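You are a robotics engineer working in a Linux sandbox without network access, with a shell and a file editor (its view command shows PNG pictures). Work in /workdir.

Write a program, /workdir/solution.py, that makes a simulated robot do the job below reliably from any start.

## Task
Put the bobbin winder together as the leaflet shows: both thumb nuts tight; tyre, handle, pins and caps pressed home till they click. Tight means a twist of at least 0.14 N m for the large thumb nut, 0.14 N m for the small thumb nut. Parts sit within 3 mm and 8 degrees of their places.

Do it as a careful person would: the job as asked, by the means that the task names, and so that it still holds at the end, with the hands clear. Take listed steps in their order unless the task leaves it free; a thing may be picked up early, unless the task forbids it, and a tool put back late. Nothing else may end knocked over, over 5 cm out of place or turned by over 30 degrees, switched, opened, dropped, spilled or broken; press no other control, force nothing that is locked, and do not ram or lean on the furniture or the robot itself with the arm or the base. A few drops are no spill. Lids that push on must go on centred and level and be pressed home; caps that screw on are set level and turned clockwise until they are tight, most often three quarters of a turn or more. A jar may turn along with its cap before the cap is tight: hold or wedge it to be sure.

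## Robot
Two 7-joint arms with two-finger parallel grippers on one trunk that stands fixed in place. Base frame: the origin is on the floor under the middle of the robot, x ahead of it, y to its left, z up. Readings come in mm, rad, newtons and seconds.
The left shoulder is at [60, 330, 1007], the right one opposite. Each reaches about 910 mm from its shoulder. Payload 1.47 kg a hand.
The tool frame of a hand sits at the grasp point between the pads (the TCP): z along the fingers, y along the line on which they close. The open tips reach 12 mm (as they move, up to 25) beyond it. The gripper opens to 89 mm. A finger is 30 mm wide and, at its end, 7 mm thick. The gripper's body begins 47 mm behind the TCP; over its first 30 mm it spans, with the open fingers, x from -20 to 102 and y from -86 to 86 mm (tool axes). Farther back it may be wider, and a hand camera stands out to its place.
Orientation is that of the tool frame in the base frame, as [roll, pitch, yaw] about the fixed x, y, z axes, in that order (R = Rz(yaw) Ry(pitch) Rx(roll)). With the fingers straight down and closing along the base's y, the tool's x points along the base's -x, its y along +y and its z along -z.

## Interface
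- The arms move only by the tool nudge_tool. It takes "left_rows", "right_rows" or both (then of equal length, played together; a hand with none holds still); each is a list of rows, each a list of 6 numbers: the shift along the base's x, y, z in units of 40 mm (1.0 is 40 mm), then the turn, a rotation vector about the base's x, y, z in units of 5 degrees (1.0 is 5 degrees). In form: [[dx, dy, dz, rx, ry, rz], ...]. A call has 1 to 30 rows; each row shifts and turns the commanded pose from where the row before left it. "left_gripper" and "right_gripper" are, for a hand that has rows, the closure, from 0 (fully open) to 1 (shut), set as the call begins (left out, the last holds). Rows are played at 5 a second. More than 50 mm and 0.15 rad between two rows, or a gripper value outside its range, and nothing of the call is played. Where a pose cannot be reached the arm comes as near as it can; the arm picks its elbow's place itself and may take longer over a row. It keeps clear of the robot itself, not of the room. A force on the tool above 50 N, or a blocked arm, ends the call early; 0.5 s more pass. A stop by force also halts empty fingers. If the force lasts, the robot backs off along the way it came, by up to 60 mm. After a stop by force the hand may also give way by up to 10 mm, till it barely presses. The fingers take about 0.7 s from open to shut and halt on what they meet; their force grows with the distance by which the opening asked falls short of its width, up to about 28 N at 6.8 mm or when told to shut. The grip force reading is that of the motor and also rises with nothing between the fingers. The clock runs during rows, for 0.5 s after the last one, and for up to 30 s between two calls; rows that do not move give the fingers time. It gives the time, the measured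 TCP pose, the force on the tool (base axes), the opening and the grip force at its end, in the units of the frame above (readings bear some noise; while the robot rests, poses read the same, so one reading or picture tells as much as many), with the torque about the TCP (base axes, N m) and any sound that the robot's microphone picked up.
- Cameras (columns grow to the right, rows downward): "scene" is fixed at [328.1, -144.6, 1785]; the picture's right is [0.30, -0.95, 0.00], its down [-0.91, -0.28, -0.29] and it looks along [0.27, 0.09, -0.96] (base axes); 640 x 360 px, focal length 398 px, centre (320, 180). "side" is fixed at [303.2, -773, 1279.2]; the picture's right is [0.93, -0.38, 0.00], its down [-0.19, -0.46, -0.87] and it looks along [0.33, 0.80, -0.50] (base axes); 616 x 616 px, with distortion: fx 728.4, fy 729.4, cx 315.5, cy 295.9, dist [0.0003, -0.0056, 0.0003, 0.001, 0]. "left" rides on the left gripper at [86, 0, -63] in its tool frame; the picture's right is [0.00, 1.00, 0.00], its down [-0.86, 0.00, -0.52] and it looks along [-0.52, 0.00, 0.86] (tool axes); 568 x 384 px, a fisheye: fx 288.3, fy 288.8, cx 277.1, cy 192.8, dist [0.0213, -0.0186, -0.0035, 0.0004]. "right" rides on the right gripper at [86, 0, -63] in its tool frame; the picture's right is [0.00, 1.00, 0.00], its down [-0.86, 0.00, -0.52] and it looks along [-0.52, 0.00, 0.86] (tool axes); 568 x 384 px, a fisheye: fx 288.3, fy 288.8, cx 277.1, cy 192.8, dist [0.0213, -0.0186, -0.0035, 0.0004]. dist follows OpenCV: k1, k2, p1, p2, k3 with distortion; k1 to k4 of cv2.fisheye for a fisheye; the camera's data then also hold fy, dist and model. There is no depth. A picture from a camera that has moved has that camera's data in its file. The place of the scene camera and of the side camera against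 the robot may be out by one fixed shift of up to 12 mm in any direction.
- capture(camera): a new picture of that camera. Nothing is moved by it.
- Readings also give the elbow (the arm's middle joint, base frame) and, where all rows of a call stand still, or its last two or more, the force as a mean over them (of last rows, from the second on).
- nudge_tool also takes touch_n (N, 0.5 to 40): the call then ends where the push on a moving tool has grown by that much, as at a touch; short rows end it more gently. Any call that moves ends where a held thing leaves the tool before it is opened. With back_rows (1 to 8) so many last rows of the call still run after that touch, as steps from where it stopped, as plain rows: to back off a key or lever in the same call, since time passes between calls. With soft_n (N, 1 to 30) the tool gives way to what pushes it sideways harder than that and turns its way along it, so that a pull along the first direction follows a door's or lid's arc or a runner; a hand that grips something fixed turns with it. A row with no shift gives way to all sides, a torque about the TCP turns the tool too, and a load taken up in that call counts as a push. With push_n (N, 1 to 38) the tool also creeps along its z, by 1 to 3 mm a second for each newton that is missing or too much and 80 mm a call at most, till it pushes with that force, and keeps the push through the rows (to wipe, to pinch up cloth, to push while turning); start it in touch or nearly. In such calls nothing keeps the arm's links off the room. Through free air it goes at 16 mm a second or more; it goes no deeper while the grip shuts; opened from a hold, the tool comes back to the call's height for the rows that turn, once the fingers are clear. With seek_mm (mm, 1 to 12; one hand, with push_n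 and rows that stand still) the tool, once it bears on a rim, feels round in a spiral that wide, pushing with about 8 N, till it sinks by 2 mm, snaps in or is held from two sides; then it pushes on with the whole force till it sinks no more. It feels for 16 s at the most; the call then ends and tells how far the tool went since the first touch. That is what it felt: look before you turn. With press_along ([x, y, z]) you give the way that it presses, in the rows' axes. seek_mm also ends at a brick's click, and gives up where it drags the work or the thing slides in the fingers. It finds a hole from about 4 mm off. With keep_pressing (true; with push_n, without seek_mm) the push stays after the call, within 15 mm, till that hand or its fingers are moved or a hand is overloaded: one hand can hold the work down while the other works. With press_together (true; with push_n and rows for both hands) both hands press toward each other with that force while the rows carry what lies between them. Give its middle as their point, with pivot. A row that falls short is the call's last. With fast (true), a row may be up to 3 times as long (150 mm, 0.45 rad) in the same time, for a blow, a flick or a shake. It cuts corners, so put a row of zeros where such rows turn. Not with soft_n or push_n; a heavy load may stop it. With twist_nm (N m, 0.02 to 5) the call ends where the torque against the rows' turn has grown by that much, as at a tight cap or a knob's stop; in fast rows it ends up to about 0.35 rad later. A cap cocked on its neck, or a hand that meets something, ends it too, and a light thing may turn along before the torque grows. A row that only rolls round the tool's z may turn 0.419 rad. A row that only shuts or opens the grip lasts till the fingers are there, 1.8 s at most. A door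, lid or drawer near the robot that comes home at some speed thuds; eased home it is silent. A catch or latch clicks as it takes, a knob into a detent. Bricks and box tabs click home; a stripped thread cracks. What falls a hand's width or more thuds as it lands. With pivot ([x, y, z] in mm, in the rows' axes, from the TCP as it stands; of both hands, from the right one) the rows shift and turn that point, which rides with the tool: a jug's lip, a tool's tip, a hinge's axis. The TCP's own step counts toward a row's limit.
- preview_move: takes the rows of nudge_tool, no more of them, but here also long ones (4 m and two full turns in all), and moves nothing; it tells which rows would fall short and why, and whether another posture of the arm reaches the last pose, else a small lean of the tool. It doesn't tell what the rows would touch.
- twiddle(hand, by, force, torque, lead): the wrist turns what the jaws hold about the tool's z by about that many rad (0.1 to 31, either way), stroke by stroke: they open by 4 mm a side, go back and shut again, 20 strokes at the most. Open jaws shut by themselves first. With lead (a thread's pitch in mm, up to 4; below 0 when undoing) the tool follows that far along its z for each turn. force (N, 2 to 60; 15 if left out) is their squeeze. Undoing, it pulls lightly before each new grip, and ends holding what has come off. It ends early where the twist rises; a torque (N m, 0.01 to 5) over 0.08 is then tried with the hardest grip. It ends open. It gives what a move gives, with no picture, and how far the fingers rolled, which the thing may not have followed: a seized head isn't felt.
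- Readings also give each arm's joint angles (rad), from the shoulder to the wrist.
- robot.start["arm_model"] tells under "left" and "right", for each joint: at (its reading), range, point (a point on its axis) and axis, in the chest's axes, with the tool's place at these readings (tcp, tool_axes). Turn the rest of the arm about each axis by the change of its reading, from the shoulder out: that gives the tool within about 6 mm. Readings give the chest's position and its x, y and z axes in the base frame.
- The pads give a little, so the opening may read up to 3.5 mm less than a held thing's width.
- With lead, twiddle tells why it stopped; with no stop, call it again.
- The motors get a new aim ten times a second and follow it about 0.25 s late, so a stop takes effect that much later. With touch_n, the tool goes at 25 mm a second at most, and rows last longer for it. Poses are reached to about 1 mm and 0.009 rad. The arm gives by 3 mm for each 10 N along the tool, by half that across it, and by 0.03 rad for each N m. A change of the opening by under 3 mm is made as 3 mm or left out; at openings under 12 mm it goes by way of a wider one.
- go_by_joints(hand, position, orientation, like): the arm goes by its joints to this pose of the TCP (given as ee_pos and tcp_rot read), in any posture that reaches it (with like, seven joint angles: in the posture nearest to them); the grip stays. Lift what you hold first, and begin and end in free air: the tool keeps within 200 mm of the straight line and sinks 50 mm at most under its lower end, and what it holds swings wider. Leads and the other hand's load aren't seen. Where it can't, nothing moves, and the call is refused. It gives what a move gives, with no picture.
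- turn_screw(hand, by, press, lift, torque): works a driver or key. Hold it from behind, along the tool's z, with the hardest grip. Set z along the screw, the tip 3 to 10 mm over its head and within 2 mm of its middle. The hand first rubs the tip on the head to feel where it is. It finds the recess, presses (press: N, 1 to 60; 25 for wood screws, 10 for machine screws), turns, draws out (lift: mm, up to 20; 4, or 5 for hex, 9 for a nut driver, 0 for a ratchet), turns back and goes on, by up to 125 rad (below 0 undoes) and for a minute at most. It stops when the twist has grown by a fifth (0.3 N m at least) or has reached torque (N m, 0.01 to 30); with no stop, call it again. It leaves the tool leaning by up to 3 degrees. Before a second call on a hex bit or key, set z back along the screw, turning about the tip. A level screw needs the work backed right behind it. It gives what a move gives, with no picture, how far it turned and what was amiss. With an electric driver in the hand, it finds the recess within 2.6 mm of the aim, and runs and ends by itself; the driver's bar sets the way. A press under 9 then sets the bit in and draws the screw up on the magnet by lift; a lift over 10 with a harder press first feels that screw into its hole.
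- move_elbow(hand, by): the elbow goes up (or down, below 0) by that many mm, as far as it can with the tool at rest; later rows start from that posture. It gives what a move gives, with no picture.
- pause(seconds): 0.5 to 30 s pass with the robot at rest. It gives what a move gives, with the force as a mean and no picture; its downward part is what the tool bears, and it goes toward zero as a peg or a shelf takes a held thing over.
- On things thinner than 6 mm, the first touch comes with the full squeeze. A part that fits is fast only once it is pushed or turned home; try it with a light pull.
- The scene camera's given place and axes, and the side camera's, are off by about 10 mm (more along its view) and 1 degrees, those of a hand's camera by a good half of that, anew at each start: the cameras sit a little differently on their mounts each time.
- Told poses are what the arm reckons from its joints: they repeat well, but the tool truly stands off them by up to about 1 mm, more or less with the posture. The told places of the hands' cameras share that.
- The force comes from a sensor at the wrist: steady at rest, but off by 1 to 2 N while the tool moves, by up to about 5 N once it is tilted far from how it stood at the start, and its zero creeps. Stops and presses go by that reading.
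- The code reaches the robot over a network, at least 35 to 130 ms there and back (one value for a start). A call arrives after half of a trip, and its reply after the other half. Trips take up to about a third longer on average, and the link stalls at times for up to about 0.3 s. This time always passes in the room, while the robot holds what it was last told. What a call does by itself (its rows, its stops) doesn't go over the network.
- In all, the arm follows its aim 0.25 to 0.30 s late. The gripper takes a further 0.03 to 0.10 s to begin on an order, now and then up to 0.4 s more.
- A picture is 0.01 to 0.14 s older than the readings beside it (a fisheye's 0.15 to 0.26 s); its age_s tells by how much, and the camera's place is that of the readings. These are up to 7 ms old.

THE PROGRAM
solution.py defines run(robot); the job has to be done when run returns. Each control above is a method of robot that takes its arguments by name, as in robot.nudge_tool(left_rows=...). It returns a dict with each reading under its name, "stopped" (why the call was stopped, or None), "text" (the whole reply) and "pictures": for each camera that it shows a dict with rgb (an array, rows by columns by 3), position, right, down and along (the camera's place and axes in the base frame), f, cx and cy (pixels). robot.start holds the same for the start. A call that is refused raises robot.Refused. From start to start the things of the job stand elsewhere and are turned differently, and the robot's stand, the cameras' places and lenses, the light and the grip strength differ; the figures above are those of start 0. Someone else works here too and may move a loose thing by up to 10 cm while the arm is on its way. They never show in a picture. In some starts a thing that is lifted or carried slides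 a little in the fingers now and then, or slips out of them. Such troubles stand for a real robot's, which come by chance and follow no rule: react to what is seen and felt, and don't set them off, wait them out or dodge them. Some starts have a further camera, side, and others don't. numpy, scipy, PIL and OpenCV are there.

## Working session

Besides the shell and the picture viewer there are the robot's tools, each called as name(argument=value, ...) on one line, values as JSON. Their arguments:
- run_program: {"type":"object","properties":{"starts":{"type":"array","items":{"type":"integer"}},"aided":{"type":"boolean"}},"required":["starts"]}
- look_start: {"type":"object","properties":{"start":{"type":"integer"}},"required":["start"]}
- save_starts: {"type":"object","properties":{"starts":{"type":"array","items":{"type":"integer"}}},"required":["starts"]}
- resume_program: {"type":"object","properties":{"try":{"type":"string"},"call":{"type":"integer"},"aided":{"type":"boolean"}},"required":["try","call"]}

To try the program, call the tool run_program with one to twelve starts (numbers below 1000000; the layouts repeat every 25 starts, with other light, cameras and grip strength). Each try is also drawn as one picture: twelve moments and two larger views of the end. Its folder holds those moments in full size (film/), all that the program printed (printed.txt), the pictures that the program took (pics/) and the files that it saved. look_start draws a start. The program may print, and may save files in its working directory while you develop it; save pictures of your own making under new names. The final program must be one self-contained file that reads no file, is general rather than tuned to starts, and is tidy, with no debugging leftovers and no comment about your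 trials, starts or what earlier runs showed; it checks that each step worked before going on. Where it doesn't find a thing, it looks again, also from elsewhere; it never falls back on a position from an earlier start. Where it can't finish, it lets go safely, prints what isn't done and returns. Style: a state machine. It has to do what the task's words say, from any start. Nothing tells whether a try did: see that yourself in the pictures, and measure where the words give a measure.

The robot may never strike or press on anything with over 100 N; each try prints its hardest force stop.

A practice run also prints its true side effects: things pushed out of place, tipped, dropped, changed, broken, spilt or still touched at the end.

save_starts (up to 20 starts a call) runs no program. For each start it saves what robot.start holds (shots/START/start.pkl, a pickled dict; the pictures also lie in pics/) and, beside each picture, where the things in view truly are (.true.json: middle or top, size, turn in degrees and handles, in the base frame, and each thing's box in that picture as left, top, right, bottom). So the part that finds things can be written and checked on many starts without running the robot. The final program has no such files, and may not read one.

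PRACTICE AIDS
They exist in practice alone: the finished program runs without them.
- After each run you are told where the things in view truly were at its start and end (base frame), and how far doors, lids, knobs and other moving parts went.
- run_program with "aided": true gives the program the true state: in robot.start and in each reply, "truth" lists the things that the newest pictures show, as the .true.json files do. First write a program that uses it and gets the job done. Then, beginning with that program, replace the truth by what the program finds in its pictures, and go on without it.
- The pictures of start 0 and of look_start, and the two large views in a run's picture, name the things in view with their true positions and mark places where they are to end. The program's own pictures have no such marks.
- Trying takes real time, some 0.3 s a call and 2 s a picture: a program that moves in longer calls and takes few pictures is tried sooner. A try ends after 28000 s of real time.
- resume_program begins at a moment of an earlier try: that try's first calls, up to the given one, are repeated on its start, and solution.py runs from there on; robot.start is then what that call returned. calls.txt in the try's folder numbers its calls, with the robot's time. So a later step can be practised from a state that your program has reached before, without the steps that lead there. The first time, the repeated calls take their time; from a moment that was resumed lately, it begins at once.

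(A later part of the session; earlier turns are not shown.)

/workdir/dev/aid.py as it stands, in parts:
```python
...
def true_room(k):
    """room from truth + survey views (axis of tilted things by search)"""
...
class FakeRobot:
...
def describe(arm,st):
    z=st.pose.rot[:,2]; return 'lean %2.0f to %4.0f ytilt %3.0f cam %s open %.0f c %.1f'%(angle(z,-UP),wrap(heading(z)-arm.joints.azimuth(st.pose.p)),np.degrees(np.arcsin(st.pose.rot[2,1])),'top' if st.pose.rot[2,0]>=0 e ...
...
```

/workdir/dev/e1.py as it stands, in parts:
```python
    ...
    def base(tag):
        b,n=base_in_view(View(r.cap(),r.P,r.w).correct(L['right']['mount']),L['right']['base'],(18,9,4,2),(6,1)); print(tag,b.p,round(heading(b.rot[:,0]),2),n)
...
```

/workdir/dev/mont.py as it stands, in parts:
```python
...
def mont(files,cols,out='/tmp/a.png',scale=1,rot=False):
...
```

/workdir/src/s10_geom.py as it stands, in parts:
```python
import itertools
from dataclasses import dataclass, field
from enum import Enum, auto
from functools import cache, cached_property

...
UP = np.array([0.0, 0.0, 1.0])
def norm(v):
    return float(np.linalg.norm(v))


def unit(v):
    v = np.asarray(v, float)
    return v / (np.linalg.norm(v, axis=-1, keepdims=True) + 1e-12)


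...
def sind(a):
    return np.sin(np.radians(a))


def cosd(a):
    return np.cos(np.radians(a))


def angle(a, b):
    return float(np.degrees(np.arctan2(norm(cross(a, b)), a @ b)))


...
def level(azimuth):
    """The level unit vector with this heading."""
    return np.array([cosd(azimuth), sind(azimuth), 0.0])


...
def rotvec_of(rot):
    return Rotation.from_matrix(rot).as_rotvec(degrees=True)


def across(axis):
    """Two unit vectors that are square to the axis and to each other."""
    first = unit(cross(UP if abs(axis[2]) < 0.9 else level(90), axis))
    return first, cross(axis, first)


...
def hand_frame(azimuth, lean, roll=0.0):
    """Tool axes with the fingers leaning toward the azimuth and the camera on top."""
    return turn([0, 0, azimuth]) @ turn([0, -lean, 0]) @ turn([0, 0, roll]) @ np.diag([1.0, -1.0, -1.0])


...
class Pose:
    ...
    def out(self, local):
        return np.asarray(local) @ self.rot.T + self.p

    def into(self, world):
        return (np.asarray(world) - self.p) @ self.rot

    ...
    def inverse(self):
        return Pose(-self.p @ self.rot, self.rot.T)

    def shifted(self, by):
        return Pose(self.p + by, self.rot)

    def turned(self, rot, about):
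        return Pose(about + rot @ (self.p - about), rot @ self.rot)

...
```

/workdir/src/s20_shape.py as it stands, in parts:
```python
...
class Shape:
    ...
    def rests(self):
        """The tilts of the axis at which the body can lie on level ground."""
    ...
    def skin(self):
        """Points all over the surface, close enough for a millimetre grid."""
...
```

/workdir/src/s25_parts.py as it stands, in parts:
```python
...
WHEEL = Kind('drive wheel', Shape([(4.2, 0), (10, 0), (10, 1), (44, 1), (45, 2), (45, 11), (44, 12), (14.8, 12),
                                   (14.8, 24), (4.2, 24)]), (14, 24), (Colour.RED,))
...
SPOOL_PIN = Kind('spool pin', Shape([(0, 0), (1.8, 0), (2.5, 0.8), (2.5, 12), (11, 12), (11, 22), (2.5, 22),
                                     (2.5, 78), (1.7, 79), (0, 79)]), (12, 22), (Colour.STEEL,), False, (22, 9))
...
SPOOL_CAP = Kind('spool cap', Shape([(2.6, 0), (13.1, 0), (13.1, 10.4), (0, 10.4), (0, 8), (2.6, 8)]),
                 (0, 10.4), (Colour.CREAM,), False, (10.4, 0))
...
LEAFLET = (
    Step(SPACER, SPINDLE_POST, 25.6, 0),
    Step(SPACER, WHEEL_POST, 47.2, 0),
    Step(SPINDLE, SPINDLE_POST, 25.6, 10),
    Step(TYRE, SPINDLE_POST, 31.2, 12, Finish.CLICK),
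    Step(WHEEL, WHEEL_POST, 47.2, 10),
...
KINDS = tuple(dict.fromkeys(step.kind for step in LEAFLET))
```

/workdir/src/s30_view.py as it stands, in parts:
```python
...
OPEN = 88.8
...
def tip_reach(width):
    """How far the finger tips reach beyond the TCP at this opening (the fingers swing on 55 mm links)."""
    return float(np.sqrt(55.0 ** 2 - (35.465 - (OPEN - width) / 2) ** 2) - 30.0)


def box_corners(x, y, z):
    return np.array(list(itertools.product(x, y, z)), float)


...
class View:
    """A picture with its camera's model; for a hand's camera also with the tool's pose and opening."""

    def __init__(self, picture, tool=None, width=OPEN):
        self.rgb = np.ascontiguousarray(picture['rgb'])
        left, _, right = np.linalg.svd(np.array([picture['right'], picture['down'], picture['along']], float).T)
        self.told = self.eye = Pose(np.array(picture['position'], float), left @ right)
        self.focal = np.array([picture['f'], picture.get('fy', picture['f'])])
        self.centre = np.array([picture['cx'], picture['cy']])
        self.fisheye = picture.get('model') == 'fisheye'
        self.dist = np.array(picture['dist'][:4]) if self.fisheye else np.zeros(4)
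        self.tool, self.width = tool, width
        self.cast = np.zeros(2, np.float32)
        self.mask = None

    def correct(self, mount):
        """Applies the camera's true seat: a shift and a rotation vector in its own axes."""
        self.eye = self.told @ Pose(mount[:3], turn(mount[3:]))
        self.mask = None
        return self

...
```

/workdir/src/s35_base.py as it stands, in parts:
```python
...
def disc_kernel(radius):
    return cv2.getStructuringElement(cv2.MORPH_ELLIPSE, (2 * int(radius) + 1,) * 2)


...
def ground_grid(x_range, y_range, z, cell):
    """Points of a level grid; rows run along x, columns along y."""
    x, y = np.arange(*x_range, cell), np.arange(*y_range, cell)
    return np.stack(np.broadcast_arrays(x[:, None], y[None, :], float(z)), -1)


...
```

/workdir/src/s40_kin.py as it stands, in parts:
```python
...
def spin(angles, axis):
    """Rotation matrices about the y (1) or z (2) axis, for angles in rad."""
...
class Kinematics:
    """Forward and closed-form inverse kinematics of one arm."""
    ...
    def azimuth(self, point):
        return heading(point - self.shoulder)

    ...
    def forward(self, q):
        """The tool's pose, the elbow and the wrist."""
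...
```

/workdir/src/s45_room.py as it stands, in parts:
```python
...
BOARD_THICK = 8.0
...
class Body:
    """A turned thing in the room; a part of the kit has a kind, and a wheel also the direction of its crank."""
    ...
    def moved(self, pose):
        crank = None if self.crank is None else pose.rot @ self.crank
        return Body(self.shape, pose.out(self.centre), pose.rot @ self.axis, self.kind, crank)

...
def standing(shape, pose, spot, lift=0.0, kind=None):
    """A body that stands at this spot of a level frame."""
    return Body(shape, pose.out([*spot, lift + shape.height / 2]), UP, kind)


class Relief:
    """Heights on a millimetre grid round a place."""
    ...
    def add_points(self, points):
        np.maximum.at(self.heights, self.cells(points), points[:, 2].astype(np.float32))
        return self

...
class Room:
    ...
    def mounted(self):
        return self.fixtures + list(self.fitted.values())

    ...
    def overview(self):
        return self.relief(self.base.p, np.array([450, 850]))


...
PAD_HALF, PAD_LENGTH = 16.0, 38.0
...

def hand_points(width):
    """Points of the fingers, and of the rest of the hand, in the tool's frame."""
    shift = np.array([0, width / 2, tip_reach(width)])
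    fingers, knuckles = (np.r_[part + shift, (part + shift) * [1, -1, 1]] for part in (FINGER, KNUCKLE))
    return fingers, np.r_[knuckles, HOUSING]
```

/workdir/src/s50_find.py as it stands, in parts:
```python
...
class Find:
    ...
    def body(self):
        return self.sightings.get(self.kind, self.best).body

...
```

```bash
cd /workdir; cat > src/s60_arm.py <<'EOF'
from s50_find import *
# ----------------------------------------------------------------------------
# One arm
# ----------------------------------------------------------------------------

CAMERA = np.array([86.0, 0.0, -63.0])
SIGHT = np.array([-0.517, 0.0, 0.856])
LINK_FLOOR = 85.0
STILL = np.zeros(6)


class Setback(Exception):
    """A move did not work out as planned."""


class Arm:
    """An arm with its latest readings, its camera, and the part that it holds (in the tool's frame)."""

    def __init__(self, robot, side):
        self.robot, self.side = robot, side
        self.sign = 1 if side == 'left' else -1
        self.joints = Kinematics(robot.start['arm_model'][side], np.array(robot.start['chest position']))
        self.home = Pose(self.joints.shoulder + [340, self.sign * 150, 15], hand_frame(self.sign * 20, 0))
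        self.mount = np.zeros(6)
        self.cast = np.zeros(2, np.float32)
        self.offset = np.zeros(3)   # from this arm's own reckoning to the room's
        self.held = None
        self.clicked = False
        self.read(robot.start)

    def read(self, reply):
        def value(name):
            return np.array(reply[f'{self.side}_{name}'], float)

        self.pose = Pose(value('ee_pos') + self.offset, Rotation.from_euler('xyz', value('tcp_rot')).as_matrix())
        self.angles, self.force, self.torque = value('joint angles'), value('wrist_force'), value('torque')
        self.width = float(value('gripper_width'))
        self.stopped = reply.get('stopped')
        self.clicked |= bool(re.search('heard:.*(snap|click)', reply.get('text', '')))

    def call(self, control, **arguments):
        try:
            reply = getattr(self.robot, control)(**arguments)
        except self.robot.Refused as refusal:
            raise Setback(f'the {self.side} arm refused a move: {refusal}') from refusal
        self.read(reply)
        if self.held is not None and (self.width < 3 or 'left the tool' in str(self.stopped)):
            name, self.held = self.held.kind.name, None
            raise Setback(f'the {name} slipped out of the fingers')
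        return reply

    def play(self, rows, width=None, **options):
        """Plays rows of shifts (mm) and turns (degrees)."""
        options[f'{self.side}_rows'] = (np.array(rows) / [40, 40, 40, 5, 5, 5]).tolist()
        if width is not None:
            options[f'{self.side}_gripper'] = float(np.clip(1 - width / OPEN, 0, 1))
        self.call('nudge_tool', **options)

    def shift(self, by, rotvec=(0, 0, 0), pace=25.0, **options):
        count = int(np.clip(np.ceil(max(norm(by) / pace, norm(rotvec) / 8)), 1, 30))
        self.play([np.r_[by, rotvec] / count] * count, **options)

    def glide(self, pose, **options):
        """Goes to the pose in a straight line."""
        self.shift(pose.p - self.pose.p, rotvec_of(pose.rot @ self.pose.rot.T), **options)

    def orbit(self, pose, hub):
        """Goes to the pose so that the point which ends at the hub goes straight."""
        pivot = self.pose.rot @ pose.into(hub)
        self.shift(hub - self.pose.p - pivot, rotvec_of(pose.rot @ self.pose.rot.T), pivot=pivot.tolist())

    def rise(self, height, pace=12.0):
        """Goes straight up by this much."""
        self.glide_free(self.pose.shifted(UP * height), pace=pace)

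    def glide_free(self, pose, **options):
        """Glides through what should be free air."""
        self.glide(pose, **options)
        if not self.is_at(pose, 6):
            raise Setback(f'the {self.side} arm fell short: {self.stopped}')

    def swing(self, pose, angles):
        self.call('go_by_joints', hand=self.side, position=(pose.p - self.offset).tolist(), like=angles.tolist(),
                  orientation=Rotation.from_matrix(pose.rot).as_euler('xyz').tolist())
        if self.stopped:
            raise Setback(f'the {self.side} arm was stopped on its way: {self.stopped}')

    def open_to(self, width):
        self.held = None
        if abs(self.width - width) > 1.5:
            self.play([STILL], width)

    def shut(self):
        self.play([STILL], 0)

    def rest(self):
        self.call('pause', seconds=0.5)

    def look(self):
        self.rest()
        picture = self.call('capture', camera=self.side)['pictures'][self.side]
        picture = {**picture, 'position': picture['position'] + self.offset}
        return View(picture, self.pose, self.width, self.cast).correct(self.mount)

    def is_at(self, pose, within=3.0):
        return norm(pose.p - self.pose.p) < within and norm(rotvec_of(pose.rot @ self.pose.rot.T)) < within

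    def load(self):
        """The held part, in the room's frame."""
        return self.held.moved(self.pose)

    def cloud(self):
        """Points of the hand and of what it holds, in the tool's frame."""
        carried = [] if self.held is None else [self.held.points()[::15]]
        return np.concatenate([*hand_points(self.width), *carried])

    def posture(self, pose, room):
        return self.joints.posture(pose, room.table + LINK_FLOOR)

    def travel(self, pose, room):
        """Goes to a pose in free air: straight up if need be, across by the joints, and straight down."""
        if self.is_at(pose, 1.5):
            return
        relief, cloud = room.overview(), self.cloud()
        for lift in (0, 25, 50, 80, 120):
            ends = [end.shifted(UP * (lift + max(30 - relief.gap(end.out(cloud), 12), 0))) for end in (self.pose, pose)]
            legs = self._legs(ends[0], self.angles, ends[1], room, lambda p: relief.gap(p.out(cloud), 12) > 20)
            if legs:
                break
        else:
            raise Setback(f'the {self.side} arm finds no free way')
        if not self.is_at(ends[0]):
            self.glide(ends[0])
        for stop, angles in legs:
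            self.swing(stop, angles)
        if not self.is_at(pose, 1.5):
            self.glide_free(pose)

    def _legs(self, start, angles, end, room, is_free, splits=2):
        """Stops on a way by the joints that sags little and stays free, or None."""
        goal = self.posture(end, room)[0]
        if goal is None:
            return None
        shares = np.linspace(0, 1, 25)
        path = [self.joints.forward(angles + share * (goal - angles))[0] for share in shares]
        path = [p.shifted((1 - share) * (start.p - path[0].p)) for p, share in zip(path, shares)]
        sag = min(start.p[2], end.p[2]) - min(p.p[2] for p in path)
        stray = max(norm(p.p - start.p - share * (end.p - start.p)) for p, share in zip(path, shares))
        if sag < 35 and stray < 150 and all(map(is_free, path)):
            return [(end, goal)]
        if not splits:
            return None
        middle = Pose(np.r_[(start.p[:2] + end.p[:2] + 2 * path[12].p[:2]) / 4, max(start.p[2], end.p[2]) + 10],
                      path[12].rot)
        first = self._legs(start, angles, middle, room, is_free, splits - 1)
        second = first and self._legs(middle, first[-1][1], end, room, is_free, splits - 1)
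        return second and first + second


def aimed(point, rot, distance, sight=SIGHT):
    """The tool's pose that has this point on a line of sight of its camera, by default in the picture's middle."""
    return Pose(point - rot @ (CAMERA + distance * sight), rot)
EOF
python3 - <<'EOF'
s=open('/workdir/src/s10_geom.py').read().replace('import itertools\n','import itertools\nimport re\n')
open('/workdir/src/s10_geom.py','w').write(s)
s=open('/workdir/src/s30_view.py').read().replace('def __init__(self, picture, tool=None, width=OPEN):','def __init__(self, picture, tool, width, cast):').replace("        self.tool, self.width = tool, width\n        self.cast = np.zeros(2, np.float32)\n","        self.tool, self.width, self.cast = tool, width, cast\n")
open('/workdir/src/s30_view.py','w').write(s)
EOF
cat > src/s70_plan.py <<'EOF'
from s60_arm import *
# ----------------------------------------------------------------------------
# Choosing a grip
# ----------------------------------------------------------------------------

LEANS = np.r_[0:61:5, 70:121:10, 135]
SPIN_STEP = 7.5
SPIN_ROTS = spin(np.radians(np.arange(0, 360, SPIN_STEP)), 2)
HOVER = 45.0
PRESS_START = 4.0


@dataclass(eq=False)
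class Grip:
    """The tool's pose in a part's own frame, with the jaws closing across the part's axis."""

    lean: float
    tool: Pose
    width: float
    cost: float = 0.0
    gaps: tuple = ((4.0, 0.0), (2.5, 1.0))  # room beside each open jaw, and what it costs to have so little


def covered(ends, half, depth):
    """The length of a stretch (two points, across the pad and back from its tip) that lies on the pad."""
    low, high = 0.0, 1.0
    for a, b, least, most in zip(ends[0], ends[1], (-half, depth), (half, PAD_LENGTH - 8)):
        first, second = sorted((bound - a) / (b - a + 1e-9) for bound in (least, most))
        low, high = max(low, first), min(high, second)
    return max(high - low, 0) * norm(ends[1] - ends[0])


@cache
def grips_of(kind):
    """The ways in which the pads can lie on this kind of part."""
    shape, grips = kind.shape, []
    band = np.array(kind.band) - shape.height / 2
    radius = np.hypot(*shape.skin[:, :2].T)
    width = 2 * radius[(shape.skin[:, 2] > band[0] + 0.05) & (shape.skin[:, 2] < band[1] - 0.05)].max()
    proud = shape.skin[np.abs(shape.skin[:, 1]) > width / 2 + 0.4][::3]
    tip = tip_reach(width)
    for lean, aside, depth in itertools.product(np.unique(np.r_[LEANS, -LEANS]), range(-12, 13, 4),
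                                                (1.5, 3, 4.5, 6, 8, 11)):
        rot = hand_frame(0, lean)
        tool = Pose(UP * band.mean() - rot @ [aside, 0, tip - depth], rot)
        ends = tool.into(band[:, None] * UP)
        hold = covered(np.c_[ends[:, 0], tip - ends[:, 2]], PAD_HALF - 2, 1.5)
        others = tool.into(proud)
        if hold < min(2.0, 0.5 * np.ptp(band)) or np.any((np.abs(others[:, 0]) < PAD_HALF + 1.5)
                                                         & (others[:, 2] < tip + 1.5)):
            continue
        share = hold / min(np.ptp(band), 12)
        grips.append(Grip(lean, tool, width, 4 * max(1 - share, 0) ** 2 + (aside / 16) ** 2 + 4 * np.exp(-depth / 2.0)))
    return grips


@cache
def presses_of(kind):
    """Poses with the lower edge of the finger tips a little above the middle of the face that takes the push."""
    height, width = kind.push_face
    point = UP * (height - kind.shape.height / 2 + PRESS_START)
    frames = [(lean, hand_frame(0, lean)) for lean in range(-40, 41, 5)]
    return [Grip(lean, Pose(point - rot @ [-PAD_HALF * np.sign(lean), 0, tip_reach(width)], rot), width,
                 gaps=((0.0, 0.0),)) for lean, rot in frames]


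@dataclass(eq=False)
class Stance:
    """A pose of the tool at a part, how wide the jaws may open there, and how far round the part it may be turned."""

    arm: Arm
    grip: Grip
    pose: Pose
    opening: float
    cost: float
    sweep: float = 0.0


class Stances:
    """All ways to set an arm's hand round a body, by grip and by spin about the body's axis.

    `costs` begins as an estimate that is never too high; `settle` brings an entry nearer to its true cost.
    """

    TIP_KEYS = np.array([[x, y, 0] for x in (-PAD_HALF, -8, 0, 8, PAD_HALF) for y in (0, 9.5)])
    HAND_KEYS = box_corners((101,), (-20, 20), (-71,)).tolist() + box_corners((-26, 26), (-52, 52), (-47,)).tolist()

    def __init__(self, arm, room, body, relief, grips, noise):
        self.arm, self.room, self.relief, self.grips = arm, room, relief, grips
        self.own = Relief(body.centre, 150, 0).add_points(body.points())
        frames = np.array([*across(body.axis), body.axis]).T @ SPIN_ROTS
        self.rots = frames @ np.array([grip.tool.rot for grip in grips])[:, None]
        self.places = body.centre + np.einsum('sij,gj->gsi', frames, np.array([grip.tool.p for grip in grips]))
        lean = np.degrees(np.arccos(np.clip(-self.rots[..., 2, 2], -1, 1)))
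        stretch = np.maximum(*(arm.joints.stretch(self.places + UP * up, self.rots) for up in (0, HOVER)))
        self.costs = (lean / 35) ** 2 + (self.rots[..., 2, 1] / 0.25) ** 2 + noise(len(SPIN_ROTS))
        self.costs += (np.maximum(stretch - arm.joints.SPAN + 25, 0) / 18) ** 2 + noise(len(grips))[:, None]
        self.costs[(lean > 62) | (stretch > arm.joints.SPAN) | (np.abs(self.rots[..., 2, 1]) > 0.6)] = np.inf
        keys = self.TIP_KEYS + [0, grips[0].width / 2, tip_reach(grips[0].width)]
        keys = np.r_[keys, keys * [1, -1, 1], self.HAND_KEYS]
        live = np.isfinite(self.costs)
        points = self.places[live][:, None] + keys @ self.rots[live].transpose(0, 2, 1)
        self.costs[live] += np.where(relief.gap(points, 1) > 0.8, 0, np.inf)
        self.leans = np.array([grip.lean for grip in grips])
        self.reached, self.settled = set(), {}

    def settle(self, row, col):
        grip, pose = self.grips[row], Pose(self.places[row, col], self.rots[row, col])
        if (grip.lean, col) not in self.reached:
            self.reached.add((grip.lean, col))
            strain = max(self.arm.posture(pose.shifted(UP * up), self.room)[1] for up in (0, HOVER + 20))
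            self.costs[self.leans == grip.lean, col] += 0.4 * strain
        else:
            opening, cost = self._fit_hand(pose, grip)
            self.costs[row, col] += cost
            self.settled[row, col] = Stance(self.arm, grip, pose, opening, self.costs[row, col])

    def best(self, row, limit=np.inf):
        """The cheapest stance with this grip, or None."""
        while self.costs[row].min() < limit:
            col = int(self.costs[row].argmin())
            if (row, col) in self.settled:
                return self.settled[row, col]
            self.settle(row, col)
        return None

    def best_sweep(self, steps):
        """The cheapest stance from which the hand can turn clockwise by so many steps, or None."""
        cols = (np.arange(len(SPIN_ROTS))[:, None] - np.arange(steps + 1)) % len(SPIN_ROTS)
        totals = self.costs[:, cols].max(2) + np.array([grip.cost for grip in self.grips])[:, None]
        while np.isfinite(totals.min()):
            row, start = np.unravel_index(totals.argmin(), totals.shape)
            known = all((row, col) in self.settled for col in cols[start])
            if known:
                opening = min(self.settled[row, col].opening for col in cols[start])
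                return replace(self.settled[row, start], opening=opening, cost=totals[row, start], sweep=steps * SPIN_STEP)
            for col in cols[start, np.argsort(-self.costs[row, cols[start]])]:
                while (row, col) not in self.settled and np.isfinite(self.costs[row, cols[start]]).all():
                    self.settle(row, col)
            totals[row] = self.costs[row, cols].max(1) + self.grips[row].cost
        return None

    def _fit_hand(self, pose, grip):
        """The best opening for coming straight down round the body, and a cost for how tight that is."""
        shut = pose.out(hand_points(grip.width)[0])
        for gap, cost in grip.gaps:
            fingers, rest = (pose.out(points) for points in hand_points(grip.width + 2 * gap))
            swept = np.r_[fingers, shut]
            if (self.relief.gap(swept, 1) > 0.8 and self.relief.gap(rest, 6) > 4
                    and self.own.gap(fingers, 1) > 0.5 and self.own.gap(rest, 3) > 2):
                cost += 1.5 * (self.relief.gap(swept, 2) < 0.8) + 0.8 * (self.relief.gap(swept, 4) < 0.8)
                cost += 0.5 * (self.relief.gap(swept, 1) < 1.6) + 1.0 * (self.relief.gap(rest, 12) < 9)
                return grip.width + 2 * gap, cost
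        return grip.width, np.inf


@dataclass(eq=False)
class Carry:
    """A plan to take a body and set it down as the goal, with the same grip."""

    take: Stance
    put: Stance
    goal: Body
    cost: float


def best_carry(takes, puts, goal, limit):
    """A grip that serves at both ends and costs little, or None; the longer the search, the less choosy it gets."""
    bounds = np.array([grip.cost for grip in takes.grips]) + takes.costs.min(1) + puts.costs.min(1)
    best = None
    for count, row in enumerate(np.argsort(bounds)):
        if bounds[row] + 0.015 * count >= limit:
            break
        spare = limit - takes.grips[row].cost
        take = takes.best(row, spare - puts.costs[row].min())
        put = take and puts.best(row, spare - take.cost)
        if put:
            limit = takes.grips[row].cost + take.cost + put.cost
            best = Carry(take, put, goal, limit)
    return best


def cheapest(plans):
    return min((plan for plan in plans if plan), key=lambda plan: plan.cost, default=None)


# ----------------------------------------------------------------------------
# Planning the moves
# ----------------------------------------------------------------------------


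class Planner:
    """Plans for the room as it is now. After a setback some noise in the costs makes it try other ways."""

    FAIR, WORST = 8.0, 22.0     # costs of a carry
    AIM = unit([-0.36, 0.0, 0.93])

    def __init__(self, arms, room, unrest):
        self.arms, self.room = arms, room
        random = np.random.default_rng(unrest)
        self.noise = lambda count: random.uniform(0, min(0.8 * unrest, 2.5), count)

    def stances(self, arm, body, without, grips=None):
        relief = self.room.relief(body.centre, without=without)
        return Stances(arm, self.room, body, relief, grips or grips_of(body.kind), self.noise)

    def carries(self, body, goals, without, limit):
        """For each goal: the best carry of the body to it, or None."""
        bodies = [body, replace(body, axis=-body.axis)] if body.kind.reversible and body.axis[2] < 0.5 else [body]
        takes = [self.stances(arm, turned, without) for arm in self.arms for turned in bodies]
        takes = [stances for stances in takes if np.isfinite(stances.costs.min())]
        for goal in goals:
            best = None
            for stances in sorted(takes, key=lambda stances: stances.costs.min()):
                puts = self.stances(stances.arm, goal, without)
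                best = best_carry(stances, puts, goal, best.cost if best else limit) or best
            yield best

    def carry(self, body, goal, without, limit=WORST):
        return next(self.carries(body, [goal], without, limit))

    def free_spots(self, kind, without):
        """Level places on the table or on a board with room all round, the handiest first."""
        room = self.room
        relief = room.relief(np.array([room.base.p[0] - 100, room.base.p[1]]), np.array([200, 450]), without)
        grid = ground_grid(*((start, start + size) for start, size in zip(relief.corner, relief.heights.shape)), 0, 1)
        grid[..., 2] = relief.heights
        rough = cv2.morphologyEx(relief.heights, cv2.MORPH_GRADIENT, disc_kernel(1)) > 0.5
        rough |= (relief.heights > room.table + BOARD_THICK + 0.5) | (grid[..., 0] < room.front + 25)
        spare = ndimage.distance_transform_edt(np.pad(~rough, 1))[1:-1, 1:-1] - kind.shape.size
        costs = np.maximum(35 - spare, 0) / 8 + np.abs(grid[..., 0] - room.front - 100) / 60
        costs += np.abs(grid[..., 1] - room.base.p[1]) / 250
        costs[spare < 6] = np.inf
        spots = []
        while len(spots) < 3 and np.isfinite(costs.min()):
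            spots.append(grid[np.unravel_index(costs.argmin(), costs.shape)])
            costs[np.linalg.norm(grid - spots[-1], axis=2) < 90] = np.inf
        return spots

    @staticmethod
    def layings(kind, spot, tilts):
        """The part at rest on this spot, at these tilts and in all headings."""
        axes = [level(yaw) * sind(tilt) + UP * cosd(tilt) for tilt in tilts for yaw in range(0, 360 if 0 < tilt < 180 else 1, 30)]
        return [Body(kind.shape, spot + UP * kind.shape.depth(axis), axis, kind) for axis in axes]

    def first_carry(self, body, goal):
        """The carry to the goal, or else to a place on the table from which the part gets there better.

        A part that can stand is stood up first, since only then its axis is known well enough.
        """
        kind, without = body.kind, [body]
        stand_up = kind.shape.rests[0] == 0 and angle(body.axis, UP) > 4
        direct = None if stand_up else self.carry(body, goal, without)
        if direct and direct.cost < self.FAIR:
            return direct
        for spot in self.free_spots(kind, without):
            aim = self.layings(kind, spot, [0])[0] if stand_up else goal
            direct = self.carry(body, aim, without) if stand_up else direct
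            plan = direct if direct and direct.cost < self.FAIR else self._by_way_of(body, spot, aim, direct)
            if plan:
                return plan
        return self._roll_over(body)

    def _by_way_of(self, body, spot, goal, direct):
        """The first of two carries by way of the spot, unless the direct one is better."""
        stops = self.layings(body.kind, spot, [tilt for tilt in body.shape.rests if tilt < 135])
        onward = [(self.carry(stop, goal, [body], 14), stop) for stop in stops]
        onward = sorted(((carry.cost, stop) for carry, stop in onward if carry), key=lambda pair: pair[0])[:5]
        best, least = direct, direct.cost - 2 if direct else np.inf
        for (later, _), first in zip(onward, self.carries(body, [stop for _, stop in onward], [body], self.WORST)):
            if first and max(first.cost, later) + 0.1 * (first.cost + later) < least:
                best, least = first, max(first.cost, later) + 0.1 * (first.cost + later)
        return best

    def _roll_over(self, body):
        """Any carry into the open that leaves the part no farther from upright."""
        tilts = [tilt for tilt in body.shape.rests if tilt < max(min(angle(body.axis, UP) + 20, 135), 105)]
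        return self.aside(body, tilts)

    def aside(self, body, tilts=None):
        """A carry that only takes the part to a free spot, or None."""
        for spot in self.free_spots(body.kind, [body]):
            stops = self.layings(body.kind, spot, tilts or body.shape.rests)
            plan = cheapest(self.carries(body, stops, [body], self.WORST))
            if plan:
                return plan
        return None

    def put_down(self, arm):
        """A stance that sets what the arm holds on a free spot, and the body there; or None."""
        held = arm.held
        own = Pose(held.centre, np.array([*across(held.axis), held.axis]).T)
        grips = [Grip(0, own.inverse(), arm.width)]
        for spot in self.free_spots(held.kind, []):
            puts = [(self.stances(arm, stop, [], grips).best(0), stop) for stop in self.layings(held.kind, spot, held.shape.rests)]
            plan = cheapest(put and Carry(None, put, stop, put.cost + angle(stop.axis, UP) / 30) for put, stop in puts)
            if plan:
                return plan
        return None

    def _coaxial(self, body):
        return [other for other in self.room.mounted() if norm((other.centre - body.centre)[:2]) < 2]

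    def press(self, body):
        """A stance for pressing on the body with the finger tips, or None."""
        options = [self.stances(arm, body, self._coaxial(body), presses_of(body.kind)) for arm in self.arms]
        return cheapest(stances.best(row) for stances in options for row in range(len(stances.grips)))

    def sweep(self, body, wanted):
        """A stance from which the body can be turned clockwise, as far as wanted if that can be, or None."""
        above = [other for other in self._coaxial(body) if other.centre[2] >= body.centre[2]]
        grips = [grip for grip in grips_of(body.kind) if abs(grip.lean) <= 35]
        options = [self.stances(arm, body, above + [body], grips) for arm in self.arms]
        steps = int(np.ceil(wanted / SPIN_STEP))
        plans = [stances.best_sweep(count) for stances in options for count in {min(steps, most) for most in (14, 10, 6, 3)}]
        return cheapest(plan and replace(plan, cost=plan.cost - plan.sweep / 15) for plan in plans)

    def viewpoints(self, arm, body):
        """Two poses from which the arm's camera sees the body closely, aslant, and from different sides."""
        relief, others = self.room.relief(body.centre), self.room.relief(body.centre, without=self._coaxial(body) + [body])
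        cloud, options = np.concatenate(hand_points(0))[::3], []
        for aside, lean, roll in itertools.product(range(-60, 61, 30), (5, 20, 35, 50), range(-140, 141, 70)):
            rot = hand_frame(arm.joints.azimuth(body.centre) + aside, lean, roll)
            pose, sight = aimed(body.centre, rot, 135 + 0.7 * body.shape.size, self.AIM), rot @ self.AIM
            lift = max(18 - relief.gap(pose.out(cloud), 8), 0)
            if lift < 50:
                pose = pose.shifted(-sight * lift / abs(sight[2]))
                hidden = others.gap(body.centre - sight * np.arange(body.shape.radius, 120.0)[:, None], 3) < 0
                cost = 0.4 * arm.posture(pose, self.room)[1] + ((angle(sight, -UP) - 40) / 14) ** 2 + lift / 15 + 3 * hidden
                if np.isfinite(cost) and relief.gap(pose.out(cloud), 8) > 12:
                    options.append((cost + abs(roll) / 140 + self.noise(1)[0], pose, sight))
        pairs = [(a[0] + b[0] + (max(60 - angle(a[2], b[2]), 0) / 12) ** 2, a[1], b[1])
                 for a, b in itertools.combinations(options, 2)]
        return list(min(pairs, key=lambda pair: pair[0])[1:]) if pairs else []
EOF
sed -i 's/from dataclasses import dataclass, field/from dataclasses import dataclass, replace/' src/s10_geom.py
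sed -i 's/^def hand_points(width):/@lru_cache(64)\ndef hand_points(width):/' src/s45_room.py; sed -i 's/import cache, cached_property/import cache, cached_property, lru_cache/' src/s10_geom.py
cat > dev/p1.py <<'EOF'
from aid import *
K={k.name:k for k in KINDS}
def found_room(k):
    finds,room=pickle.load(open('/tmp/found%d.pkl'%k,'rb'))
    for b in room.loose: b.kind=K[b.kind.name]; b.shape=b.kind.shape
    T=true_room(k)
    for i,b in enumerate(room.loose):
        for x in T.loose:
            if x.kind is b.kind and norm(x.centre-b.centre)<5 and b.kind is not SPOOL_CAP:
                b.crank=x.crank
                if b.kind is not SPOOL_PIN: b.centre,b.axis=x.centre,x.axis
        if b.kind.reversible and b.axis[2]<0: b.axis=-b.axis
    return room
def d(st): return describe(st.arm,st)
if __name__=='__main__':
  for k in map(int,sys.argv[1:]):
    room=found_room(k); r=FakeRobot(k); arms=[Arm(r,s) for s in ('left','right')]; print('start',k); t0=time.time()
    for step in LEAFLET:
        b=[b for b in room.loose if b.kind is step.kind][0]; post=step.post or (0,-93)
        goal=standing(step.kind.shape,room.base,post,step.seat+1.5,step.kind)
        for n in range(5):
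            t=time.time(); P=Planner(arms,room,0); c=P.first_carry(b,goal); t=time.time()-t
            if c is None: print('  %-16s NONE'%step.kind.name,b.centre,b.axis,'%.1fs'%t); break
            if c.goal is not goal or c.cost>6 or t>3: print('  %-16s tilt %3.0f %-5s c %.1f | %s | %s | %.1fs'%(step.kind.name,angle(b.axis,UP),c.take.arm.side,c.cost,d(c.take),d(c.put),t),'' if c.goal is goal else 'STAGE %s'%c.goal.centre.round())
            if c.goal is goal: break
            b.centre,b.axis=c.goal.centre,c.goal.axis
        room.loose.remove(b); goal.centre=goal.centre-UP*1.5
        if step.kind is WHEEL: goal.crank=level(-90)
        room.fitted[step]=goal
    print('  total %.0fs'%(time.time()-t0))
EOF
cd dev; (python3 p1.py 0 1 2 3 4 5 > /tmp/a.txt 2>&1 &  python3 p1.py 6 7 8 9 10 11 > /tmp/b.txt 2>&1; wait); cat /tmp/a.txt /tmp/b.txt | cut -c1-200 | sed 's/ytilt/y/g; s/cam //g; s/open/o/g; s/lean/l/g; s/  */ /g'
```

```text
start 0
 rubber tyre tilt 35 left c 5.3 | l 30 to -59 y -0 top o 38 c 2.4 | l 5 to -175 y 0 low o 38 c 0.0 | 0.6s STAGE [605. 134. 746.]
 crank handle tilt 86 left c 4.2 | l 51 to 89 y -0 top o 26 c 2.2 | l 35 to 116 y 0 low o 26 c 1.0 | 0.4s STAGE [605. 90. 759.]
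 spool pin tilt 99 left c 13.0 | l 59 to -18 y 7 top o 30 c 7.0 | l 59 to -6 y -0 top o 30 c 2.8 | 3.4s STAGE [603. 90. 750.]
 spool pin tilt 99 left c 7.6 | l 54 to -6 y -0 top o 30 c 2.9 | l 45 to 86 y 0 low o 30 c 1.7 | 0.3s STAGE [603. 90. 781.]
 thread guide tilt 90 left c 9.2 | l 55 to -162 y -0 top o 22 c 3.6 | l 35 to 62 y 0 low o 22 c 2.9 | 3.0s 
 brass bobbin tilt 0 right c 6.2 | l 40 to 16 y 0 top o 28 c 3.0 | l 40 to -2 y 0 top o 28 c 1.3 | 0.3s 
 total 16s
start 1
 crank handle tilt 86 right c 4.9 | l 51 to 58 y -0 top o 26 c 2.8 | l 35 to -100 y 0 low o 26 c 1.0 | 0.3s STAGE [607. -11. 759.]
 spool pin tilt 99 left c 1.2 | l 11 to 9 y 0 top o 30 c 0.1 | l 11 to -119 y 0 top o 30 c 0.1 | 3.7s STAGE [604. -11. 750.]
 spool pin tilt 99 right c 7.5 | l 54 to -0 y -0 top o 30 c 2.8 | l 45 to -92 y 0 low o 30 c 1.7 | 0.3s STAGE [604. -11. 781.]
 thread guide NONE [829.33 19.32 748.59] [ 0.56 -0.83 0. ] 9.5s
 total 20s
start 2
 bobbin spindle tilt 99 right c 0.8 | l 1 to -76 y -0 low o 28 c 0.0 | l 0 to -144 y -0 low o 28 c 0.0 | 4.5s STAGE [606. -89. 751.]
 bobbin spindle tilt 100 right c 0.8 | l 0 to -144 y -0 low o 28 c 0.0 | l 0 to -144 y -0 low o 28 c 0.0 | 4.2s STAGE [606. -89. 751.]
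 bobbin spindle tilt 100 right c 0.8 | l 0 to -144 y -0 low o 28 c 0.0 | l 0 to -144 y -0 low o 28 c 0.0 | 4.0s STAGE [606. -89. 751.]
 bobbin spindle tilt 100 right c 0.8 | l 0 to -144 y -0 low o 28 c 0.0 | l 0 to -144 y -0 low o 28 c 0.0 | 4.3s STAGE [606. -89. 751.]
 bobbin spindle tilt 100 right c 0.8 | l 0 to -144 y -0 low o 28 c 0.0 | l 0 to -144 y -0 low o 28 c 0.0 | 4.1s STAGE [606. -89. 751.]
 crank handle tilt 91 left c 6.4 | l 29 to 13 y 0 top o 26 c 2.6 | l 32 to -95 y 0 top o 26 c 0.9 | 9.6s STAGE [606. 71. 750.]
 crank handle tilt 88 left c 4.5 | l 53 to 87 y -0 top o 26 c 2.4 | l 35 to 84 y 0 low o 26 c 1.1 | 0.4s STAGE [606. -84. 759.]
 spool pin tilt 99 left c 7.7 | l 54 to 117 y -0 top o 30 c 3.0 | l 45 to 109 y 0 low o 30 c 1.7 | 0.3s STAGE [606. 84. 781.]
 thread guide tilt 90 right c 7.4 | l 60 to 28 y -0 top o 22 c 3.1 | l 30 to -35 y 0 low o 22 c 1.8 | 0.3s 
 total 38s
start 3
 spacer NONE [829.53 112.09 744.54] [-0. -0. 1.] 11.5s
 crank handle tilt 87 right c 0.5 | l 3 to -36 y 0 top o 26 c 0.0 | l 2 to 112 y 0 top o 26 c 0.0 | 4.5s STAGE [607. 90. 750.]
 crank handle tilt 88 left c 4.3 | l 53 to -6 y -0 top o 26 c 2.3 | l 35 to 115 y 0 low o 26 c 1.0 | 0.4s STAGE [607. 90. 759.]
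 spool pin tilt 90 left c 1.4 | l 20 to 68 y 0 top o 30 c 0.4 | l 11 to -126 y 0 top o 30 c 0.1 | 3.4s STAGE [604. 75. 749.]
 spool pin tilt 99 right c 7.6 | l 54 to -7 y -0 top o 30 c 2.9 | l 45 to -83 y 0 low o 30 c 1.7 | 0.3s STAGE [604. 75. 780.]
 thread guide tilt 89 left c 7.9 | l 59 to 84 y -0 top o 22 c 3.6 | l 30 to 62 y 0 low o 22 c 1.8 | 0.3s 
 total 27s
start 4
 rubber tyre tilt 22 right c 3.1 | l 32 to 7 y 4 top o 38 c 0.9 | l 10 to -0 y 0 top o 38 c 0.6 | 0.5s STAGE [605. -10. 745.]
 crank handle tilt 87 right c 6.7 | l 27 to 117 y 0 low o 26 c 2.5 | l 60 to -0 y 0 top o 26 c 2.9 | 0.3s STAGE [605. -10. 759.]
 spool pin tilt 99 left c 7.6 | l 54 to 113 y -0 top o 30 c 2.9 | l 45 to 94 y 0 low o 30 c 1.7 | 0.2s STAGE [603. -10. 780.]
 thread guide tilt 90 left c 9.4 | l 60 to -1 y -0 top o 19 c 4.9 | l 30 to 16 y 0 low o 22 c 1.9 | 3.2s 
 total 11s
start 5
 crank handle tilt 86 right c 4.3 | l 56 to 2 y -0 top o 26 c 2.5 | l 30 to -107 y 0 low o 26 c 0.8 | 0.4s STAGE [605. -9. 759.]
 small thumb nut tilt 36 left c 5.3 | l 22 to -22 y 9 top o 30 c 1.1 | l 55 to 2 y 0 top o 30 c 2.5 | 0.3s STAGE [605. -9. 748.]
 spool pin tilt 99 left c 7.7 | l 54 to 53 y -0 top o 30 c 3.0 | l 45 to 94 y 0 low o 30 c 1.7 | 0.2s STAGE [603. -9. 781.]
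 thread guide tilt 90 left c 8.0 | l 60 to -32 y -7 top o 22 c 3.5 | l 30 to 16 y 0 low o 22 c 1.9 | 0.3s 
 brass bobbin tilt 90 right c 2.3 | l 10 to -103 y -0 top o 28 c 0.4 | l 10 to -0 y -0 top o 28 c 0.1 | 20.0s STAGE [605. -9. 751.]
 brass bobbin tilt 90 left c 0.1 | l 0 to 152 y -0 low o 28 c 0.0 | l 0 to 62 y -0 low o 28 c 0.0 | 17.6s STAGE [605. -9. 751.]
 brass bobbin tilt 90 left c 0.1 | l 0 to 62 y -0 low o 28 c 0.0 | l 0 to 62 y -0 low o 28 c 0.0 | 16.1s STAGE [605. -9. 751.]
 brass bobbin tilt 90 left c 0.1 | l 0 to 62 y -0 low o 28 c 0.0 | l 0 to 62 y -0 low o 28 c 0.0 | 17.3s STAGE [605. -9. 751.]
 brass bobbin tilt 90 left c 0.1 | l 0 to 62 y -0 low o 28 c 0.0 | l 0 to 62 y -0 low o 28 c 0.0 | 17.9s STAGE [605. -9. 751.]
 total 97s
start 6
 crank handle tilt 90 left c 4.6 | l 55 to -108 y -0 top o 26 c 2.5 | l 35 to -96 y 0 low o 26 c 1.0 | 0.4s STAGE [607. -25. 759.]
 spool pin tilt 90 left c 6.2 | l 60 to 43 y -0 top o 30 c 4.2 | l 30 to 101 y 0 low o 30 c 1.3 | 0.3s STAGE [604. -10. 780.]
 thread guide tilt 90 right c 7.4 | l 60 to 27 y -0 top o 22 c 3.1 | l 30 to -35 y 0 low o 22 c 1.8 | 0.4s 
 total 9s
start 7
 spacer tilt 26 right c 1.9 | l 26 to -8 y -0 top o 28 c 0.6 | l 0 to -31 y 0 top o 28 c 0.0 | 0.3s STAGE [605. -10. 745.]
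 crank handle tilt 90 right c 5.3 | l 35 to -104 y 0 low o 26 c 1.5 | l 55 to -0 y 0 top o 26 c 2.5 | 0.4s STAGE [605. -10. 758.]
 small thumb nut tilt 43 left c 2.6 | l 6 to -31 y 5 low o 30 c 0.2 | l 40 to 2 y 0 top o 30 c 1.3 | 0.2s STAGE [605. -10. 747.]
 spool pin tilt 103 left c 0.1 | l 3 to -100 y -0 top o 30 c 0.0 | l 1 to -120 y -0 low o 30 c 0.0 | 3.5s STAGE [603. -10. 749.]
 spool pin tilt 99 right c 7.5 | l 54 to -0 y -0 top o 30 c 2.8 | l 45 to -100 y 0 low o 30 c 1.7 | 0.3s STAGE [603. -10. 780.]
 thread guide tilt 90 left c 7.7 | l 60 to -77 y -0 top o 22 c 3.2 | l 30 to 16 y 0 low o 22 c 1.9 | 0.2s 
 total 12s
start 8
 drive wheel tilt 7 right c 0.6 | l 7 to 21 y 0 top o 38 c 0.0 | l 0 to -37 y 0 top o 38 c 0.0 | 0.1s STAGE [554. 41. 753.]
 crank handle tilt 89 right c 4.6 | l 54 to -66 y -0 top o 26 c 2.6 | l 35 to -106 y 0 low o 26 c 1.0 | 0.3s STAGE [556. 41. 759.]
 spool pin tilt 99 left c 5.5 | l 24 to 11 y 22 top o 30 c 3.3 | l 9 to 58 y -0 top o 30 c 0.1 | 3.7s STAGE [554. 41. 749.]
 spool pin tilt 99 right c 7.5 | l 54 to -7 y -0 top o 30 c 2.9 | l 45 to -99 y 0 low o 30 c 1.7 | 0.4s STAGE [554. 41. 781.]
 thread guide tilt 90 right c 7.4 | l 60 to -20 y -0 top o 22 c 3.1 | l 30 to -40 y 0 low o 22 c 1.8 | 0.3s 
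 total 12s
start 9
 spacer tilt 0 right c 1.9 | l 0 to -95 y -0 low o 28 c 0.5 | l 0 to -38 y 0 top o 28 c 0.0 | 4.4s STAGE [608. 94. 746.]
 rubber tyre tilt 0 right c 3.0 | l 0 to -77 y 0 low o 38 c 0.0 | l 0 to -38 y 0 top o 38 c 0.1 | 14.9s STAGE [607. 100. 746.]
 drive wheel tilt 6 right c 3.5 | l 29 to -8 y -1 top o 38 c 0.7 | l 35 to -2 y 0 top o 38 c 1.0 | 0.1s STAGE [604. 124. 753.]
 crank handle tilt 88 right c 4.9 | l 53 to -4 y -0 top o 26 c 2.8 | l 35 to -78 y 0 low o 26 c 1.1 | 0.3s STAGE [607. 105. 759.]
 spool pin tilt 99 left c 8.6 | l 54 to 93 y -0 top o 30 c 4.0 | l 45 to 112 y 0 low o 30 c 1.7 | 3.7s STAGE [604. 124. 781.]
 thread guide tilt 90 left c 7.5 | l 60 to -31 y -0 top o 22 c 3.1 | l 30 to 62 y 0 low o 22 c 1.8 | 0.2s 
 brass bobbin tilt 0 right c 9.0 | l 35 to -14 y 0 top o 28 c 4.5 | l 35 to -2 y 0 top o 28 c 1.0 | 8.0s 
 total 39s
start 10
 rubber tyre tilt 24 right c 3.1 | l 34 to -1 y 1 top o 38 c 0.9 | l 10 to -1 y 0 top o 38 c 0.6 | 0.7s STAGE [605. 1. 745.]
 crank handle tilt 86 right c 4.2 | l 51 to -12 y -0 top o 26 c 2.1 | l 35 to -101 y 0 low o 26 c 1.0 | 0.4s STAGE [605. 6. 758.]
 spool pin tilt 99 right c 7.9 | l 54 to 56 y -0 top o 30 c 3.2 | l 45 to -88 y 0 low o 30 c 1.7 | 0.3s STAGE [603. -60. 780.]
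 thread guide NONE [674.98 79.89 747.27] [ 0.96 0.27 -0. ] 11.4s
 total 22s
start 11
 rubber tyre tilt 0 right c 2.9 | l 0 to 170 y -0 low o 38 c 0.0 | l 0 to -35 y 0 top o 38 c 0.0 | 13.4s STAGE [607. 51. 746.]
 drive wheel tilt 8 right c 3.0 | l 22 to -20 y 1 top o 38 c 0.4 | l 30 to -3 y 0 top o 38 c 0.7 | 0.2s STAGE [604. 26. 753.]
 crank handle tilt 87 right c 4.5 | l 52 to 42 y -0 top o 26 c 2.4 | l 35 to -89 y 0 low o 26 c 1.1 | 0.2s STAGE [607. 45. 759.]
 spool pin tilt 106 left c 8.1 | l 62 to 20 y 7 top o 30 c 3.4 | l 45 to 93 y 0 low o 30 c 1.7 | 3.9s STAGE [604. 90. 781.]
 thread guide tilt 90 left c 7.7 | l 60 to -57 y -0 top o 22 c 3.4 | l 30 to 62 y 0 low o 22 c 1.8 | 0.3s 
 brass bobbin tilt 32 right c 2.9 | l 37 to 87 y 0 low o 28 c 1.2 | l 5 to -52 y 0 low o 28 c 0.0 | 0.5s STAGE [607. 90. 747.]
 total 26s
```

```bash
cd /workdir/dev; cat > p2.py <<'EOF'
from p1 import *
ims=[]
for k,name,near in ((1,'thread guide',(829,19)),(3,'spacer',(829,112)),(10,'thread guide',(675,80)),(9,'rubber tyre',None),(11,'rubber tyre',None),(9,'brass bobbin',None)):
    room=found_room(k); b=min([b for b in room.loose if b.kind.name==name],key=lambda b:0 if near is None else norm(b.centre[:2]-near))
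    R=room.relief(b.centre,half=90); h=(R.heights-room.table); im=cv2.applyColorMap(np.clip(np.sqrt(np.maximum(h,0))*36,0,255).astype(np.uint8),cv2.COLORMAP_TURBO)[::-1,::-1]
    im=cv2.resize(im,None,fx=2,fy=2,interpolation=cv2.INTER_NEAREST); cv2.putText(im,'%d %s %s'%(k,name,b.centre.round()),(3,13),0,.42,(255,255,255),1); ims.append(im)
mont(ims,3)
EOF
python3 p2.py
```

```text
(no output)
```

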